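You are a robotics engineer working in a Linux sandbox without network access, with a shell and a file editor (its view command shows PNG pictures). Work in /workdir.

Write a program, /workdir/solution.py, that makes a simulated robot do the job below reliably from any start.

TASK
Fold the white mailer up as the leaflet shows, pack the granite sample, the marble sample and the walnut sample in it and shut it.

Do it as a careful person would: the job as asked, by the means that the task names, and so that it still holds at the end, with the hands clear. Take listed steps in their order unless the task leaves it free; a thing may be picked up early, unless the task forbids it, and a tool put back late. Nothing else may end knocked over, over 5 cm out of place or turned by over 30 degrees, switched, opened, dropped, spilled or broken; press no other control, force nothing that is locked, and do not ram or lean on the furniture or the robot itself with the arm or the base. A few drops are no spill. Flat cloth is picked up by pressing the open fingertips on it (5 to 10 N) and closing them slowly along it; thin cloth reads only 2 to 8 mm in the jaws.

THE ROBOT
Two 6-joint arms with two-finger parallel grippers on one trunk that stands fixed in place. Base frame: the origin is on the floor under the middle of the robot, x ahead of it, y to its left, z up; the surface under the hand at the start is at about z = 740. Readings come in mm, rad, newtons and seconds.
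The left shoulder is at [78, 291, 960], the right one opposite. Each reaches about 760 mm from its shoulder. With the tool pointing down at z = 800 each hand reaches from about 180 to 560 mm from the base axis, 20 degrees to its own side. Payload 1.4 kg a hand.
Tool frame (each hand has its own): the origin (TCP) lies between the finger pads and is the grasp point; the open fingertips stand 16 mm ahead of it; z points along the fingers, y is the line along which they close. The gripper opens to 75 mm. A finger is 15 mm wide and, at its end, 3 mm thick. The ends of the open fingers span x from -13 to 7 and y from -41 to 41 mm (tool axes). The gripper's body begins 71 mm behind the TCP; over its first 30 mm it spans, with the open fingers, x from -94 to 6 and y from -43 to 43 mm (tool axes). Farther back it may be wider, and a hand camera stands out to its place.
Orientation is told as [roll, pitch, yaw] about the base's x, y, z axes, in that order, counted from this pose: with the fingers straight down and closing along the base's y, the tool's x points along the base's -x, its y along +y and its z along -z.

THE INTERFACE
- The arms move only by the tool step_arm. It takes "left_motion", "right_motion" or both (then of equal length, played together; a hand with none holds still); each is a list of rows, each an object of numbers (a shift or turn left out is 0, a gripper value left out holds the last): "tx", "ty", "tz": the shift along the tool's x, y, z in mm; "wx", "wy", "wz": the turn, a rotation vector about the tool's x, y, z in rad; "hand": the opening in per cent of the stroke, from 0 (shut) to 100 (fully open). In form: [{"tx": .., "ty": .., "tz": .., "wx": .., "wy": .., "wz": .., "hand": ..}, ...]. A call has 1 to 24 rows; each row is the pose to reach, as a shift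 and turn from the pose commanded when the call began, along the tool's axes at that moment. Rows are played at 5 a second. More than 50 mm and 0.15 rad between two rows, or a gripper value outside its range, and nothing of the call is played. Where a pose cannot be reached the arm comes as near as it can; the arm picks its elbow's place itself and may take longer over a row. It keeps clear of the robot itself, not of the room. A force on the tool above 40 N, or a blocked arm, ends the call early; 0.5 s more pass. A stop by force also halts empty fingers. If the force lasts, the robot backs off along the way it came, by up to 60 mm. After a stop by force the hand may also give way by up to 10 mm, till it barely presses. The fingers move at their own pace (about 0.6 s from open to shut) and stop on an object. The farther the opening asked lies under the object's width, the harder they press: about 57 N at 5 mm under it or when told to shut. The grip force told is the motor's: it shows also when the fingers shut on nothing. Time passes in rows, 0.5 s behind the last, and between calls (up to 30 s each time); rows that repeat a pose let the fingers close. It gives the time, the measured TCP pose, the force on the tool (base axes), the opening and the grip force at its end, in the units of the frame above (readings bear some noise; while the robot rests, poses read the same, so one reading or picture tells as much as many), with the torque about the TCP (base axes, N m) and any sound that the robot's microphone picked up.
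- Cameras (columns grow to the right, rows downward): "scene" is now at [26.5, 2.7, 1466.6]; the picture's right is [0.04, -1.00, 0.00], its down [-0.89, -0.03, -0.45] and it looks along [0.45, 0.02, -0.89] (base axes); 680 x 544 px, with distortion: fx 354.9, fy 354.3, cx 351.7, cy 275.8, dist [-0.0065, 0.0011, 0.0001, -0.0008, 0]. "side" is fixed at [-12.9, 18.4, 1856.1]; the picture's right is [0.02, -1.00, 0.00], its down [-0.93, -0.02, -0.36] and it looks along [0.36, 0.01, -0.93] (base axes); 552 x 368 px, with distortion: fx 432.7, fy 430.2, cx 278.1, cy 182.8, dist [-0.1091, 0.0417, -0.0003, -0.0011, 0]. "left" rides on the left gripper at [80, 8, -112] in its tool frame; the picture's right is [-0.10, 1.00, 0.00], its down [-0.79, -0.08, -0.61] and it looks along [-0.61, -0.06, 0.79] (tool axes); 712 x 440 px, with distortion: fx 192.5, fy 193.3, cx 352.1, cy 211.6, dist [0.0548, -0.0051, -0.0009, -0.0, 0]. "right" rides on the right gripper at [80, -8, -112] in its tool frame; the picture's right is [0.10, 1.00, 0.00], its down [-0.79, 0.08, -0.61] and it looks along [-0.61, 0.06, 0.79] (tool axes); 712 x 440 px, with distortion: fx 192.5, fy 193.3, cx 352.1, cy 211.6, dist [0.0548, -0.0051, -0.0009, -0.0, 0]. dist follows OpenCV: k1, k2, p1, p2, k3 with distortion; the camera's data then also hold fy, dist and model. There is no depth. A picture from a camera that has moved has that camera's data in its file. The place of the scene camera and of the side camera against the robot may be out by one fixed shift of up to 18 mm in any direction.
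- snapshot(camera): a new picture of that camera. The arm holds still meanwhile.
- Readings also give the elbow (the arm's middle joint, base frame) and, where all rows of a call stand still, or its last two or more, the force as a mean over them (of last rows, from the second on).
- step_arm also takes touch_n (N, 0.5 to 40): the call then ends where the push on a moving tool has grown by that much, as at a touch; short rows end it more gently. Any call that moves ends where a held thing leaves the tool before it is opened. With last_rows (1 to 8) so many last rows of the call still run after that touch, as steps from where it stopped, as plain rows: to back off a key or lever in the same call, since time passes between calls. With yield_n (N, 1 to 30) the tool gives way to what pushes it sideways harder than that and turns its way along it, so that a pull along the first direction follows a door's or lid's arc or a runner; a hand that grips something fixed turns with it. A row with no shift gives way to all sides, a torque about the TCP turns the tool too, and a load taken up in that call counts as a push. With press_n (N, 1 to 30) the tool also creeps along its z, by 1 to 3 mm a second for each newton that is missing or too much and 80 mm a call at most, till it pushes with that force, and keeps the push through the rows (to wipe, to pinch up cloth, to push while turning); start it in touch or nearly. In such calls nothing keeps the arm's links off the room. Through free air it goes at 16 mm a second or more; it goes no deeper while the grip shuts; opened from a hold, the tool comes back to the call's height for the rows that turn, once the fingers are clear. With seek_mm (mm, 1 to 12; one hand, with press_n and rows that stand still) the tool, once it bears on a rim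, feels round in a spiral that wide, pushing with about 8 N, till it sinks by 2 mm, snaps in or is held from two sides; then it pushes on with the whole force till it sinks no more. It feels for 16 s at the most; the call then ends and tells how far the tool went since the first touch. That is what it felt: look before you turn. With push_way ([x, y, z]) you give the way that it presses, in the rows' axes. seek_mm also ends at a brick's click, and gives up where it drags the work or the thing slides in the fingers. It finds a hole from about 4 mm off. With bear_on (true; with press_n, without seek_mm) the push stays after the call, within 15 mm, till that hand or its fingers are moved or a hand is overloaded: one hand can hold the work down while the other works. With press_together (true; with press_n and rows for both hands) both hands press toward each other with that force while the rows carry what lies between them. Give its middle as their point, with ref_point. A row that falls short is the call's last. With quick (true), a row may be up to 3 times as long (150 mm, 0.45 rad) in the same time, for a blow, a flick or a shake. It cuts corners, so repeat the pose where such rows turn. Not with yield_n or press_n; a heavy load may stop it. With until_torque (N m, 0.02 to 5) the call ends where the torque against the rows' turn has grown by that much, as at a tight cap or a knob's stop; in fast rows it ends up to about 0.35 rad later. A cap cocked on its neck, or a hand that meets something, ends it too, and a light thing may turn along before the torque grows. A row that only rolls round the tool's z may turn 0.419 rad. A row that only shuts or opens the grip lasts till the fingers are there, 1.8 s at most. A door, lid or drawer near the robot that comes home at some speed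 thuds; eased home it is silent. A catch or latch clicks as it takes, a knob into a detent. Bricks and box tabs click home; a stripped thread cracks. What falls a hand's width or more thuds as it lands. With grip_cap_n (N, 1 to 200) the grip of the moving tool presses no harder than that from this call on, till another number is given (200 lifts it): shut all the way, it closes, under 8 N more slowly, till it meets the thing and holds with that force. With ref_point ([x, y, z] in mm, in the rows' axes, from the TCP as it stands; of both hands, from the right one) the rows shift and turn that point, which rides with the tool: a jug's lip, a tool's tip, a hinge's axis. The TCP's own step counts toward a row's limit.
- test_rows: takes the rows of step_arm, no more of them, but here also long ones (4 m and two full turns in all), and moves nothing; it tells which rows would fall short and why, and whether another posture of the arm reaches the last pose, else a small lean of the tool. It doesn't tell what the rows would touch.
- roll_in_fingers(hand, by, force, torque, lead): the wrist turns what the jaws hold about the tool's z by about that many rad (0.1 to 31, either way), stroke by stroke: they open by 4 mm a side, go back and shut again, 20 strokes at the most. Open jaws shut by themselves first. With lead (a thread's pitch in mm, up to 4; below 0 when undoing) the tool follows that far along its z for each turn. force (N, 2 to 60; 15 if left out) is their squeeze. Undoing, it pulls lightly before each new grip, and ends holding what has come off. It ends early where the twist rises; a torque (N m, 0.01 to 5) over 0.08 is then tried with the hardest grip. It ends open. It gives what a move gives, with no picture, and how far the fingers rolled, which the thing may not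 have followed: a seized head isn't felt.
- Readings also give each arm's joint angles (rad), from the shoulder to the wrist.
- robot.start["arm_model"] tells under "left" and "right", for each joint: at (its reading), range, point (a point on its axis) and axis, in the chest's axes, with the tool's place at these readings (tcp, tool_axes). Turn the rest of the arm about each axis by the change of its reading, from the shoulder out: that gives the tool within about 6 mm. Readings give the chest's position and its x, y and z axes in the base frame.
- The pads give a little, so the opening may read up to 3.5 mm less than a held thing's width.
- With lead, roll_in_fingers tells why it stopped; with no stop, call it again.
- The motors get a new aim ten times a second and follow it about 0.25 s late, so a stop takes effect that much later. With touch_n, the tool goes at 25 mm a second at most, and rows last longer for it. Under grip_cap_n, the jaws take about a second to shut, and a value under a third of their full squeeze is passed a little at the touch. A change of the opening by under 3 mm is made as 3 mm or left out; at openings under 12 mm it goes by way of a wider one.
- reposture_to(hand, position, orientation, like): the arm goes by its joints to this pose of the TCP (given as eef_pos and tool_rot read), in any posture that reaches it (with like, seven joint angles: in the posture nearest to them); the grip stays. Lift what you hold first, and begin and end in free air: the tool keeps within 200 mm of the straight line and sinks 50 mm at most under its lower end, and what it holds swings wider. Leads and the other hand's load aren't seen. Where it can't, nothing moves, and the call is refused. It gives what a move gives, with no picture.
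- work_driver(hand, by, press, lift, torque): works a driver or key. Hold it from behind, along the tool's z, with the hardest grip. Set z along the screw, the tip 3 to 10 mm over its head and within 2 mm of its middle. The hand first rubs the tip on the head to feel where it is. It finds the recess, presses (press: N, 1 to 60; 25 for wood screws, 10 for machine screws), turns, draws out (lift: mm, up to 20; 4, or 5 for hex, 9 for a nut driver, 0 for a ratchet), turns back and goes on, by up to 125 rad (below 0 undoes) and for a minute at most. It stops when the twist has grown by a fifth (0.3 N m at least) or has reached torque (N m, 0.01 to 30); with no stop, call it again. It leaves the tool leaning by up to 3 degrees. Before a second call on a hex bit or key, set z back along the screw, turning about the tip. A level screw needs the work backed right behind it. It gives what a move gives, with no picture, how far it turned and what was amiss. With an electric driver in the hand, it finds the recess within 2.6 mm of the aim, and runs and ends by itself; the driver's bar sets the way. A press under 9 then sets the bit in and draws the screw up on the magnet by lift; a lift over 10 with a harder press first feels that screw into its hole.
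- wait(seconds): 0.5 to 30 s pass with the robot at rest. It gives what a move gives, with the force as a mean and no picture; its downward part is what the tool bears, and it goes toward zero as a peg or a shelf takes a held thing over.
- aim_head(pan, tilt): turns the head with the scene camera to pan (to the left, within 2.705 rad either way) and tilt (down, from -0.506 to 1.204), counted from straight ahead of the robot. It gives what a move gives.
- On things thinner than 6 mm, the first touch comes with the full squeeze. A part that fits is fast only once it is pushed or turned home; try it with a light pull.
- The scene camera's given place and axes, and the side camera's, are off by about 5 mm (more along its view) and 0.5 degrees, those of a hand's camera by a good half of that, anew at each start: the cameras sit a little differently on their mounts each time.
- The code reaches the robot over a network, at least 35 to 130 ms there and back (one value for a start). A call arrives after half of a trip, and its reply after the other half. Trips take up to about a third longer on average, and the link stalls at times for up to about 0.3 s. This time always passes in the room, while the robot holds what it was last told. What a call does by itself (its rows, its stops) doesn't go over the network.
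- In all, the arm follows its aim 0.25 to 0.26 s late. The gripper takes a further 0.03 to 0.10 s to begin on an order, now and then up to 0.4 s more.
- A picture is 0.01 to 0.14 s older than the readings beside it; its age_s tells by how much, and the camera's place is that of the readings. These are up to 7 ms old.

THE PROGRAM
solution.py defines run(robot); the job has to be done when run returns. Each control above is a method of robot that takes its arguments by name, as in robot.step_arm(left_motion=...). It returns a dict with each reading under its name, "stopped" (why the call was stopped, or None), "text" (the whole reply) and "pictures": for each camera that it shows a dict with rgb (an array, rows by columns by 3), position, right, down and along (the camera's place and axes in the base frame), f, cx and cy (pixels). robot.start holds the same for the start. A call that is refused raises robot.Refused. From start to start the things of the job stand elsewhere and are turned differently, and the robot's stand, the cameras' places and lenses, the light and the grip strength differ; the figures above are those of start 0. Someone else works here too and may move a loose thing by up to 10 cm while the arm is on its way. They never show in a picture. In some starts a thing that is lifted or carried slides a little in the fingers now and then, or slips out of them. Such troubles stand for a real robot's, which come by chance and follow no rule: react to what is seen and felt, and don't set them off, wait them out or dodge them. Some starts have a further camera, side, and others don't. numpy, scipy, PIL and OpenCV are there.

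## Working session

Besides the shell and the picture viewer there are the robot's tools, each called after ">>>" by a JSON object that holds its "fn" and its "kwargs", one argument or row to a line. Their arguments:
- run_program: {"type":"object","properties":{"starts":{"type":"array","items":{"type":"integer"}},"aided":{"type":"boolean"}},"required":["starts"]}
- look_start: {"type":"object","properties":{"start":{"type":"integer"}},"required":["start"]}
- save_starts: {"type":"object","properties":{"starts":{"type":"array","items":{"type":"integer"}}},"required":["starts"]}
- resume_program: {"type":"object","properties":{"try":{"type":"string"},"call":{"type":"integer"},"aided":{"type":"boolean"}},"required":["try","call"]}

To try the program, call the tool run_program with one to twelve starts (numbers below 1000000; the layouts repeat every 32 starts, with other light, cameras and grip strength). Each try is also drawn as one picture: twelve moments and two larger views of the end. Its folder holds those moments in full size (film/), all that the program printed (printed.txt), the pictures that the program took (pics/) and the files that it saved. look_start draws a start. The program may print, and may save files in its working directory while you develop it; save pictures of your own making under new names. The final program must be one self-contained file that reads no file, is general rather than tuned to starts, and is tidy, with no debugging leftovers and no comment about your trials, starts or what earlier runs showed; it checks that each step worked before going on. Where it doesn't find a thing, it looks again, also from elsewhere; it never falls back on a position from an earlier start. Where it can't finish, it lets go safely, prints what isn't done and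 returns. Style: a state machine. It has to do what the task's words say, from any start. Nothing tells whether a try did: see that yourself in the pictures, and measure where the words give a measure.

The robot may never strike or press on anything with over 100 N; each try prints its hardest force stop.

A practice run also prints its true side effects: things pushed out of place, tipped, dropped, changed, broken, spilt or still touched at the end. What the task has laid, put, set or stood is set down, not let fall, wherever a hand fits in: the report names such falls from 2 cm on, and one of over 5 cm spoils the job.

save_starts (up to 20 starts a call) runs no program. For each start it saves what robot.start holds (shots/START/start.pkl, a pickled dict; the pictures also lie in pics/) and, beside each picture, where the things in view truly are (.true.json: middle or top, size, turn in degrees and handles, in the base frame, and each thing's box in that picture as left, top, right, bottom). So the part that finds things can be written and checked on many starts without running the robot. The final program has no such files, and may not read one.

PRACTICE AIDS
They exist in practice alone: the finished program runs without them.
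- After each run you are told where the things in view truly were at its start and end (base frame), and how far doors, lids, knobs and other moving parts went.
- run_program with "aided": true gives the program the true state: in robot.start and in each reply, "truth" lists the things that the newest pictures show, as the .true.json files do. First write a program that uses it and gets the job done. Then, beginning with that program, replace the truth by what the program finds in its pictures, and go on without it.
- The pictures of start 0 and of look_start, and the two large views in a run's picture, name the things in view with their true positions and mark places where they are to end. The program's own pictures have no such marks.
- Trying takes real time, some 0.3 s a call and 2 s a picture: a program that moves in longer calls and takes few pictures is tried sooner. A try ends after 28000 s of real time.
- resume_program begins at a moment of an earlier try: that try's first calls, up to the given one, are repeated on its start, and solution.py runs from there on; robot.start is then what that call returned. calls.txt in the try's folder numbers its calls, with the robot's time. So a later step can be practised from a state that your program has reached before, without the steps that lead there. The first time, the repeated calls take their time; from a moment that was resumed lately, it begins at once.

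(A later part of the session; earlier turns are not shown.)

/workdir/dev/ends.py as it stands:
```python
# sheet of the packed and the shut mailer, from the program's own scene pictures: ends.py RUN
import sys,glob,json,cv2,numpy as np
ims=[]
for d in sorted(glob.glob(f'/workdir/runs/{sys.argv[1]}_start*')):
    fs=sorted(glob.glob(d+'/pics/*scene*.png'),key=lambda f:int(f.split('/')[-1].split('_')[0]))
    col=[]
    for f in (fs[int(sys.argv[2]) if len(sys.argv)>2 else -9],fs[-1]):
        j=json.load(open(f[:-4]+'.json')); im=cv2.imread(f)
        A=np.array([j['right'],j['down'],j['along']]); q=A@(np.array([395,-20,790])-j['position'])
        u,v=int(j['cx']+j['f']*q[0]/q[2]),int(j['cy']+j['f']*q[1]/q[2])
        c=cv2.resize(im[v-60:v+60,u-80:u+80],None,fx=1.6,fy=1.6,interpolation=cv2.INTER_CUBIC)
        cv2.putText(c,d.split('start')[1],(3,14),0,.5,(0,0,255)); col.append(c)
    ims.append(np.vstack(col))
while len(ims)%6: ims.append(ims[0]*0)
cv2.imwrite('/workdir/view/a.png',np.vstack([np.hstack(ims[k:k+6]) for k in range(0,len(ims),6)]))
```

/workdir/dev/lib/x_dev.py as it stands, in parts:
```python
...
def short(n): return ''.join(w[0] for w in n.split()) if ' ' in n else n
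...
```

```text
truly, at the end (base frame, mm): white mailer middle [386.0, -8.0, 741.0], turned -91.0 degrees; granite sample middle [391.0, 44.0, 752.0], turned 87.0 degrees; white mailer inside top [390.0, -8.0, 743.0], turned -91.0 degrees; marble sample middle [386.0, -6.0, 752.0], turned -92.0 degrees; walnut sample middle [392.0, -58.0, 752.0], turned 90.0 degrees; white mailer right wall top middle [383.0, -113.0, 805.0], turned to 90.4 degrees (shut 90.0, open 0.0); white mailer left wall top middle [388.0, 97.0, 804.0], turned to 94.9 degrees (shut 90.0, open 0.0); white mailer right outer wall middle [383.0, -117.0, 773.0], turned to 89.6 degrees (shut 90.0, open 0.0); white mailer left outer wall middle [388.0, 100.0, 773.0], turned to 89.6 degrees (shut 90.0, open 0.0); white mailer right back ear middle [417.0, -114.0, 771.0], turned to 89.6 degrees (shut 90.0, open 0.0); white mailer right inner wall middle [384.0, -110.0, 773.0], turned to 89.0 degrees (shut 90.0, open 0.0); white mailer left back ear middle [421.0, 96.0, 771.0], turned to 89.6 degrees (shut 90.0, open 0.0); white mailer left inner wall middle [388.0, 94.0, 773.0], turned to 85.5 degrees (shut 90.0, open 0.0); white mailer right lid wing middle [384.0, -103.0, 779.0], turned to 95.7 degrees (shut 90.0, open 0.0); white mailer left lid wing middle [388.0, 86.0, 779.0], turned to 95.6 degrees (shut 90.0, open 0.0); white mailer left front ear middle [353.0, 98.0, 772.0], turned to 89.5 degrees (shut 90.0, open 0.0)
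truly, parts that move: white mailer right outer wall turns from 90 (shut) to 0 (open) degrees: 0 at the start, 0 to 89.9 on the way, 89.6 at the end; white mailer right wall top turns from 90 (shut) to 0 (open) degrees: 0 at the start, 0 to 98.5 on the way, 90.4 at the end; white mailer right front ear turns from 90 (shut) to 0 (open) degrees: -0 at the start, -70 to 156.8 on the way, 89.5 at the end; white mailer right back ear turns from 90 (shut) to 0 (open) degrees: 0 at the start, -43.9 to 157.5 on the way, 89.6 at the end; white mailer right inner wall turns from 90 (shut) to 0 (open) degrees: 0 at the start, 0 to 106.7 on the way, 89 at the end; white mailer front wall turns from 90 (shut) to 0 (open) degrees: 0 at the start, 0 to 158.4 on the way, 89.3 at the end; white mailer back wall turns from 90 (shut) to 0 (open) degrees: -0 at the start, -0 to 152.1 on the way, 91 at the end; white mailer right lid wing turns from 90 (shut) to 0 (open) degrees: 0 at the start, -42.1 to 162.7 on the way, 95.7 at the end

start 250: the program ran to its end; ended at 1174 s after 633 calls; force stops 0; side effects: none; picture: runs/106_start250/film.png
truly, at the start (base frame, mm): white mailer middle [425.0, 61.0, 741.0], turned -105.0 degrees; granite sample middle [364.0, 400.0, 749.0], turned 180.0 degrees; white mailer inside top [429.0, 60.0, 743.0], turned -105.0 degrees; marble sample middle [540.0, 368.0, 749.0], turned 63.0 degrees; walnut sample middle [432.0, -293.0, 749.0], turned -40.0 degrees; white mailer right front ear middle [303.0, -44.0, 741.0], turned to -0.0 degrees (shut 90.0, open 0.0); white mailer right outer wall middle [389.0, -75.0, 741.0], turned to 0.0 degrees (shut 90.0, open 0.0); white mailer front wall middle [335.0, 84.0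, 741.0], turned to 0.0 degrees (shut 90.0, open 0.0); white mailer right wall top middle [381.0, -109.0, 741.0], turned to 0.0 degrees (shut 90.0, open 0.0); white mailer right inner wall middle [372.0, -142.0, 741.0], turned to 0.0 degrees (shut 90.0, open 0.0); white mailer left front ear middle [370.0, 212.0, 741.0], turned to -0.0 degrees (shut 90.0, open 0.0); white mailer left outer wall middle [460.0, 196.0, 741.0], turned to 0.0 degrees (shut 90.0, open 0.0); white mailer left wall top middle [469.0, 230.0, 741.0], turned to 0.0 degrees (shut 90.0, open 0.0); white mailer right back ear middle [480.0, -91.0, 741.0], turned to 0.0 degrees (shut 90.0, open 0.0); white mailer left inner wall middle [478.0, 263.0, 741.0], turned to 0.0 degrees (shut 90.0, open 0.0); white mailer back wall middle [515.0, 37.0, 741.0], turned to -0.0 degrees (shut 90.0, open 0.0)
truly, at the end (base frame, mm): white mailer middle [373.0, -11.0, 741.0], turned -90.0 degrees; granite sample middle [375.0, 37.0, 752.0], turned 91.0 degrees; marble sample middle [380.0, -12.0, 752.0], turned 87.0 degrees; walnut sample middle [373.0, -65.0, 752.0], turned -90.0 degrees; white mailer right wall top middle [372.0, -116.0, 804.0], turned to 92.8 degrees (shut 90.0, open 0.0); white mailer left wall top middle [373.0, 94.0, 804.0], turned to 94.9 degrees (shut 90.0, open 0.0); white mailer right outer wall middle [372.0, -120.0, 773.0], turned to 89.6 degrees (shut 90.0, open 0.0); white mailer right inner wall middle [372.0, -113.0, 773.0], turned to 86.6 degrees (shut 90.0, open 0.0); white mailer left outer wall middle [373.0, 97.0, 773.0], turned to 89.6 degrees (shut 90.0, open 0.0); white mailer right lid wing middle [373.0, -106.0, 779.0], turned to 95.7 degrees (shut 90.0, open 0.0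); white mailer right front ear middle [338.0, -116.0, 772.0], turned to 89.5 degrees (shut 90.0, open 0.0); white mailer left back ear middle [406.0, 94.0, 771.0], turned to 89.6 degrees (shut 90.0, open 0.0); white mailer left inner wall middle [373.0, 91.0, 773.0], turned to 85.5 degrees (shut 90.0, open 0.0); white mailer left lid wing middle [373.0, 84.0, 779.0], turned to 94.2 degrees (shut 90.0, open 0.0); white mailer left front ear middle [338.0, 94.0, 772.0], turned to 89.5 degrees (shut 90.0, open 0.0); white mailer lid middle [373.0, -11.0, 802.0], turned to 91.1 degrees (shut 90.0, open 0.0)
truly, parts that move: white mailer right front ear turns from 90 (shut) to 0 (open) degrees: -0 at the start, -75.2 to 155.7 on the way, 89.5 at the end; white mailer right outer wall turns from 90 (shut) to 0 (open) degrees: 0 at the start, 0 to 90.4 on the way, 89.6 at the end; white mailer front wall turns from 90 (shut) to 0 (open) degrees: 0 at the start, 0 to 160.1 on the way, 89.3 at the end; white mailer right wall top turns from 90 (shut) to 0 (open) degrees: 0 at the start, 0 to 99.4 on the way, 92.8 at the end; white mailer right inner wall turns from 90 (shut) to 0 (open) degrees: 0 at the start, 0 to 107.4 on the way, 86.6 at the end; white mailer left front ear turns from 90 (shut) to 0 (open) degrees: -0 at the start, -75.2 to 157.7 on the way, 89.5 at the end; white mailer left outer wall turns from 90 (shut) to 0 (open) degrees: 0 at the start, -0.1 to 90.5 on the way, 89.6 at the end; white mailer left wall top turns from 90 (shut) to 0 (open) degrees: 0 at the start, 0 to 99.2 on the way, 94.9 at the end

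start 251: the program ran to its end; ended at 1160 s after 624 calls; force stops 0; side effects: none; picture: runs/106_start251/film.png
truly, at the start (base frame, mm): white mailer middle [406.0, 80.0, 741.0], turned -120.0 degrees; granite sample middle [360.0, 352.0, 749.0], turned -113.0 degrees; white mailer inside top [410.0, 78.0, 743.0], turned -120.0 degrees; marble sample middle [422.0, 459.0, 749.0], turned 29.0 degrees; walnut sample middle [404.0, -254.0, 749.0], turned 135.0 degrees; white mailer right front ear middle [260.0, 12.0, 741.0], turned to -0.0 degrees (shut 90.0, open 0.0); white mailer right outer wall middle [335.0, -41.0, 741.0], turned to 0.0 degrees (shut 90.0, open 0.0); white mailer right wall top middle [318.0, -71.0, 741.0], turned to 0.0 degrees (shut 90.0, open 0.0); white mailer right inner wall middle [300.0, -101.0, 741.0], turned to 0.0 degrees (shut 90.0, open 0.0); white mailer left front ear middle [395.0, 240.0, 741.0], turned to -0.0 degrees (shut 90.0, open 0.0); white mailer front wall middle [327.0, 127.0, 741.0], turned to 0.0 degrees (shut 90.0, open 0.0); white mailer right back ear middle [418.0, -81.0, 741.0], turned to 0.0 degrees (shut 90.0, open 0.0); white mailer back wall middle [487.0, 32.0, 741.0], turned to -0.0 degrees (shut 90.0, open 0.0); white mailer left outer wall middle [478.0, 200.0, 741.0], turned to 0.0 degrees (shut 90.0, open 0.0); white mailer left wall top middle [495.0, 230.0, 741.0], turned to 0.0 degrees (shut 90.0, open 0.0); white mailer left inner wall middle [513.0, 260.0, 741.0], turned to 0.0 degrees (shut 90.0, open 0.0)
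truly, at the end (base frame, mm): white mailer middle [369.0, -14.0, 741.0], turned -90.0 degrees; marble sample middle [370.0, -13.0, 752.0], turned 88.0 degrees; walnut sample middle [369.0, -67.0, 752.0], turned 89.0 degrees; white mailer right wall top middle [368.0, -119.0, 804.0], turned to 92.8 degrees (shut 90.0, open 0.0); white mailer left wall top middle [370.0, 91.0, 804.0], turned to 93.7 degrees (shut 90.0, open 0.0); white mailer right outer wall middle [368.0, -123.0, 773.0], turned to 89.6 degrees (shut 90.0, open 0.0); white mailer left outer wall middle [370.0, 94.0, 773.0], turned to 89.6 degrees (shut 90.0, open 0.0); white mailer right inner wall middle [368.0, -116.0, 773.0], turned to 86.5 degrees (shut 90.0, open 0.0); white mailer right lid wing middle [369.0, -109.0, 779.0], turned to 95.8 degrees (shut 90.0, open 0.0); white mailer left back ear middle [403.0, 91.0, 771.0], turned to 89.6 degrees (shut 90.0, open 0.0); white mailer right front ear middle [334.0, -119.0, 772.0], turned to 89.5 degrees (shut 90.0, open 0.0); white mailer left inner wall middle [370.0, 87.0, 773.0], turned to 85.6 degrees (shut 90.0, open 0.0); white mailer left lid wing middle [370.0, 80.0, 779.0], turned to 95.8 degrees (shut 90.0, open 0.0); white mailer left front ear middle [335.0, 91.0, 772.0], turned to 89.5 degrees (shut 90.0, open 0.0); white mailer lid middle [370.0, -14.0, 802.0], turned to 91.4 degrees (shut 90.0, open 0.0); white mailer back wall middle [430.0, -15.0, 773.0], turned to 90.8 degrees (shut 90.0, open 0.0)
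truly, parts that move: white mailer right front ear turns from 90 (shut) to 0 (open) degrees: -0 at the start, -76.9 to 156.7 on the way, 89.5 at the end; white mailer right outer wall turns from 90 (shut) to 0 (open) degrees: 0 at the start, 0 to 90.3 on the way, 89.6 at the end; white mailer right wall top turns from 90 (shut) to 0 (open) degrees: 0 at the start, 0 to 99 on the way, 92.8 at the end; white mailer right inner wall turns from 90 (shut) to 0 (open) degrees: 0 at the start, 0 to 106.1 on the way, 86.5 at the end; white mailer left front ear turns from 90 (shut) to 0 (open) degrees: -0 at the start, -76.9 to 157.5 on the way, 89.5 at the end; white mailer front wall turns from 90 (shut) to 0 (open) degrees: 0 at the start, 0 to 160.6 on the way, 89.3 at the end; white mailer right back ear turns from 90 (shut) to 0 (open) degrees: 0 at the start, -50.5 to 160.9 on the way, 89.5 at the end; white mailer back wall turns from 90 (shut) to 0 (open) degrees: -0 at the start, -0 to 153.8 on the way, 90.8 at the end
pack marble: a move ended early: stopped in row 4 (left hand): the held thing left the tool; the commanded pose is now the measured one

start 253: the program ran to its end; ended at 1244 s after 696 calls; force stops 0; side effects: none; picture: runs/106_start253/film.png
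truly, at the start (base frame, mm): white mailer middle [373.0, 30.0, 741.0], turned -151.0 degrees; granite sample middle [238.0, 429.0, 749.0], turned 1.0 degrees; white mailer inside top [375.0, 27.0, 743.0], turned -151.0 degrees; marble sample middle [360.0, 461.0, 749.0], turned 126.0 degrees; walnut sample middle [403.0, -345.0, 749.0], turned -14.0 degrees; white mailer right outer wall middle [251.0, -38.0, 741.0], turned to 0.0 degrees (shut 90.0, open 0.0); white mailer right wall top middle [220.0, -55.0, 741.0], turned to 0.0 degrees (shut 90.0, open 0.0); white mailer right front ear middle [213.0, 45.0, 741.0], turned to -0.0 degrees (shut 90.0, open 0.0); white mailer right inner wall middle [190.0, -72.0, 741.0], turned to 0.0 degrees (shut 90.0, open 0.0); white mailer right back ear middle [302.0, -115.0, 741.0], turned to 0.0 degrees (shut 90.0, open 0.0); white mailer front wall middle [328.0, 111.0, 741.0], turned to 0.0 degrees (shut 90.0, open 0.0); white mailer back wall middle [418.0, -51.0, 741.0], turned to -0.0 degrees (shut 90.0, open 0.0); white mailer left front ear middle [444.0, 175.0, 741.0], turned to -0.0 degrees (shut 90.0, open 0.0); white mailer right lid wing middle [358.0, -190.0, 741.0], turned to 0.0 degrees (shut 90.0, open 0.0); white mailer lid middle [463.0, -131.0, 741.0], turned to -0.0 degrees (shut 90.0, open 0.0); white mailer left outer wall middle [495.0, 99.0, 741.0], turned to 0.0 degrees (shut 90.0, open 0.0)
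truly, at the end (base frame, mm): white mailer middle [379.0, -12.0, 741.0], turned -91.0 degrees; granite sample middle [384.0, 40.0, 752.0], turned -90.0 degrees; white mailer inside top [383.0, -12.0, 743.0], turned -91.0 degrees; marble sample middle [386.0, -11.0, 752.0], turned 88.0 degrees; walnut sample middle [381.0, -62.0, 752.0], turned -91.0 degrees; white mailer left wall top middle [380.0, 93.0, 804.0], turned to 92.8 degrees (shut 90.0, open 0.0); white mailer right wall top middle [378.0, -117.0, 805.0], turned to 88.4 degrees (shut 90.0, open 0.0); white mailer left outer wall middle [380.0, 96.0, 773.0], turned to 89.6 degrees (shut 90.0, open 0.0); white mailer right outer wall middle [377.0, -121.0, 773.0], turned to 89.6 degrees (shut 90.0, open 0.0); white mailer right back ear middle [411.0, -118.0, 771.0], turned to 89.6 degrees (shut 90.0, open 0.0); white mailer left back ear middle [413.0, 93.0, 771.0], turned to 89.6 degrees (shut 90.0, open 0.0); white mailer right inner wall middle [378.0, -113.0, 774.0], turned to 91.0 degrees (shut 90.0, open 0.0); white mailer left inner wall middle [380.0, 89.0, 773.0], turned to 86.5 degrees (shut 90.0, open 0.0); white mailer left lid wing middle [380.0, 84.0, 779.0], turned to 92.9 degrees (shut 90.0, open 0.0); white mailer right lid wing middle [378.0, -107.0, 779.0], turned to 96.3 degrees (shut 90.0, open 0.0); white mailer left front ear middle [345.0, 93.0, 772.0], turned to 89.5 degrees (shut 90.0, open 0.0)
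truly, parts that move: white mailer right outer wall turns from 90 (shut) to 0 (open) degrees: 0 at the start, 0 to 90.4 on the way, 89.6 at the end; white mailer right wall top turns from 90 (shut) to 0 (open) degrees: 0 at the start, 0 to 99.3 on the way, 88.4 at the end; white mailer right front ear turns from 90 (shut) to 0 (open) degrees: -0 at the start, -72.4 to 157.1 on the way, 89.5 at the end; white mailer right inner wall turns from 90 (shut) to 0 (open) degrees: 0 at the start, -1.2 to 109.8 on the way, 91 at the end; white mailer right back ear turns from 90 (shut) to 0 (open) degrees: 0 at the start, -47.3 to 160.9 on the way, 89.6 at the end; white mailer front wall turns from 90 (shut) to 0 (open) degrees: 0 at the start, 0 to 159.2 on the way, 89.3 at the end; white mailer back wall turns from 90 (shut) to 0 (open) degrees: -0 at the start, -0 to 152.9 on the way, 91 at the end; white mailer left front ear turns from 90 (shut) to 0 (open) degrees: -0 at the start, -72.4 to 157.8 on the way, 89.5 at the end
pack granite: a move ended early: stopped in row 6 (left hand): the held thing left the tool; the commanded pose is now the measured one
pack granite: the granite sample is not where it was

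start 254: the program ran to its end; ended at 1181 s after 634 calls; force stops 0; side effects: none; picture: runs/106_start254/film.png
truly, at the start (base frame, mm): white mailer middle [358.0, 122.0, 741.0], turned -107.0 degrees; granite sample middle [328.0, 468.0, 749.0], turned 168.0 degrees; white mailer inside top [362.0, 121.0, 743.0], turned -107.0 degrees; marble sample middle [423.0, 421.0, 749.0], turned -135.0 degrees; walnut sample middle [462.0, -171.0, 749.0], turned -25.0 degrees; white mailer right outer wall middle [316.0, -11.0, 741.0], turned to 0.0 degrees (shut 90.0, open 0.0); white mailer right wall top middle [306.0, -44.0, 741.0], turned to 0.0 degrees (shut 90.0, open 0.0); white mailer right front ear middle [231.0, 23.0, 741.0], turned to -0.0 degrees (shut 90.0, open 0.0); white mailer right inner wall middle [295.0, -77.0, 741.0], turned to 0.0 degrees (shut 90.0, open 0.0); white mailer left front ear middle [310.0, 276.0, 741.0], turned to -0.0 degrees (shut 90.0, open 0.0); white mailer right back ear middle [406.0, -31.0, 741.0], turned to 0.0 degrees (shut 90.0, open 0.0); white mailer left inner wall middle [420.0, 322.0, 741.0], turned to 0.0 degrees (shut 90.0, open 0.0); white mailer front wall middle [269.0, 150.0, 741.0], turned to 0.0 degrees (shut 90.0, open 0.0); white mailer left wall top middle [410.0, 289.0, 741.0], turned to 0.0 degrees (shut 90.0, open 0.0); white mailer left outer wall middle [400.0, 256.0, 741.0], turned to 0.0 degrees (shut 90.0, open 0.0); white mailer back wall middle [447.0, 95.0, 741.0], turned to -0.0 degrees (shut 90.0, open 0.0)
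truly, at the end (base frame, mm): white mailer middle [380.0, -7.0, 741.0], turned -90.0 degrees; granite sample middle [379.0, 48.0, 752.0], turned 91.0 degrees; white mailer inside top [384.0, -7.0, 743.0], turned -90.0 degrees; marble sample middle [387.0, -4.0, 752.0], turned -92.0 degrees; walnut sample middle [382.0, -57.0, 752.0], turned -91.0 degrees; white mailer left wall top middle [380.0, 98.0, 804.0], turned to 92.9 degrees (shut 90.0, open 0.0); white mailer right wall top middle [379.0, -112.0, 804.0], turned to 92.9 degrees (shut 90.0, open 0.0); white mailer left outer wall middle [381.0, 102.0, 773.0], turned to 89.6 degrees (shut 90.0, open 0.0); white mailer right outer wall middle [379.0, -115.0, 773.0], turned to 89.6 degrees (shut 90.0, open 0.0); white mailer left back ear middle [414.0, 98.0, 771.0], turned to 89.6 degrees (shut 90.0, open 0.0); white mailer right back ear middle [413.0, -112.0, 771.0], turned to 89.6 degrees (shut 90.0, open 0.0); white mailer left inner wall middle [380.0, 94.0, 773.0], turned to 86.5 degrees (shut 90.0, open 0.0); white mailer left lid wing middle [381.0, 88.0, 779.0], turned to 94.0 degrees (shut 90.0, open 0.0); white mailer right inner wall middle [379.0, -108.0, 773.0], turned to 86.5 degrees (shut 90.0, open 0.0); white mailer left front ear middle [346.0, 98.0, 772.0], turned to 89.5 degrees (shut 90.0, open 0.0); white mailer right lid wing middle [380.0, -101.0, 779.0], turned to 96.2 degrees (shut 90.0, open 0.0)
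truly, parts that move: white mailer right outer wall turns from 90 (shut) to 0 (open) degrees: 0 at the start, 0 to 90.4 on the way, 89.6 at the end; white mailer right wall top turns from 90 (shut) to 0 (open) degrees: 0 at the start, 0 to 99.2 on the way, 92.9 at the end; white mailer right front ear turns from 90 (shut) to 0 (open) degrees: -0 at the start, -76.1 to 157.5 on the way, 89.5 at the end; white mailer right inner wall turns from 90 (shut) to 0 (open) degrees: 0 at the start, 0 to 109.5 on the way, 86.5 at the end; white mailer left front ear turns from 90 (shut) to 0 (open) degrees: -0 at the start, -76.1 to 156.7 on the way, 89.5 at the end; white mailer right back ear turns from 90 (shut) to 0 (open) degrees: 0 at the start, -56.1 to 159.9 on the way, 89.6 at the end; white mailer left inner wall turns from 90 (shut) to 0 (open) degrees: 0 at the start, 0 to 108.8 on the way, 86.5 at the end; white mailer front wall turns from 90 (shut) to 0 (open) degrees: 0 at the start, 0 to 160.4 on the way, 89.4 at the end
front wall: the mailer has moved
```

```bash
cd /workdir/dev
python3 ends.py 106 -5
```

```text
(no output)
```

View /workdir/view/a.png

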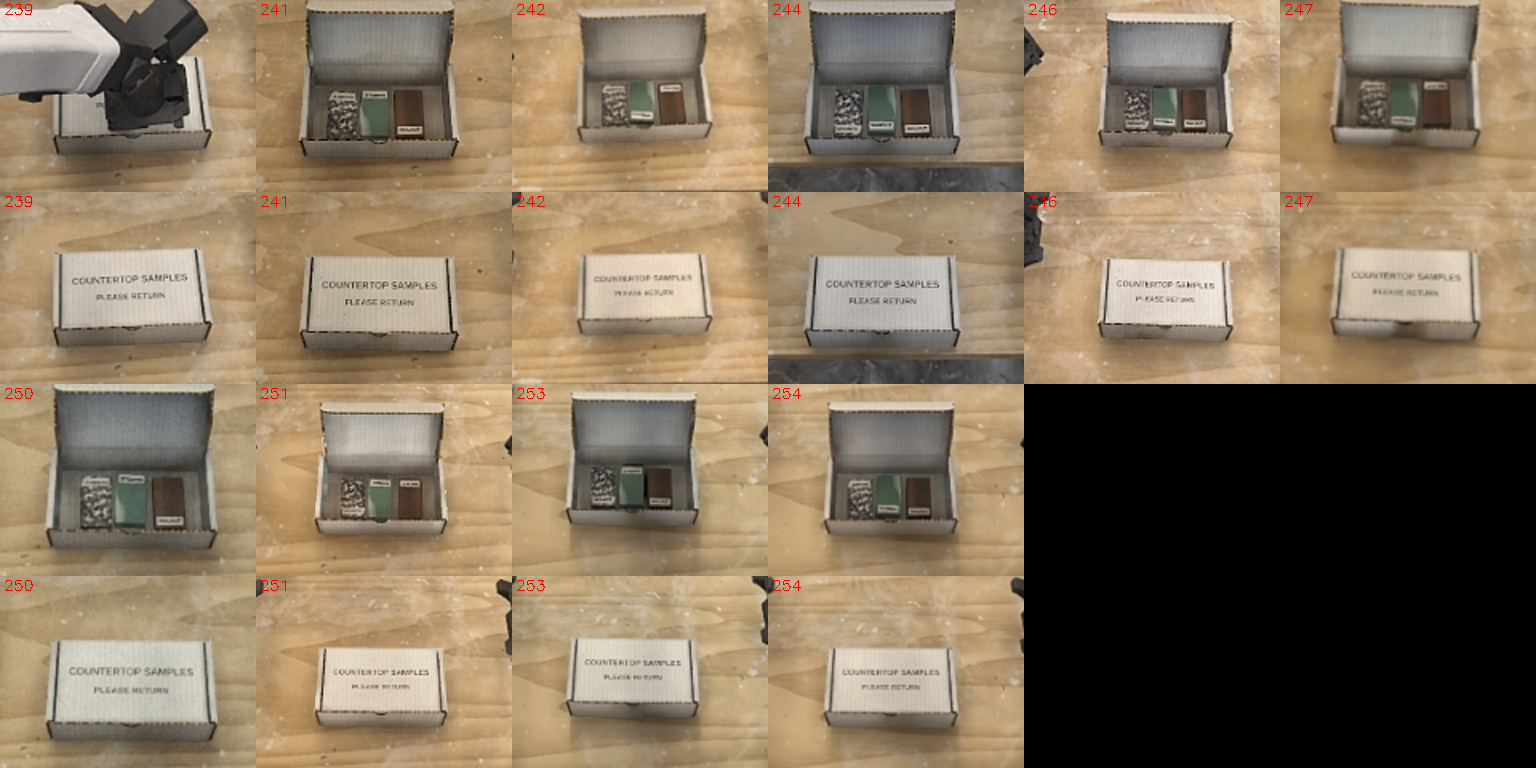

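```bash
cd /workdir; cmp solution.py dev/final_105.py && echo IDENTICAL; python3 -m py_compile solution.py && echo COMPILES; wc -l solution.py; grep -nE "open\(|np\.load|pickle|imread|imwrite|truth|np\.save" solution.py | head; grep -nE "^import|^from" solution.py; ls; ls tries 2>/dev/null | tail -30
```

```text
IDENTICAL
COMPILES
2231 solution.py
1:import math
2:import re
3:from collections import Counter, namedtuple
4:from contextlib import suppress
5:from itertools import product
7:import cv2
8:import numpy as np
9:from scipy.ndimage import map_coordinates
10:from scipy.spatial.distance import cdist
11:from scipy.spatial.transform import Rotation
__pycache__
dev
pics
runs
shots
solution.py
start0
view
```

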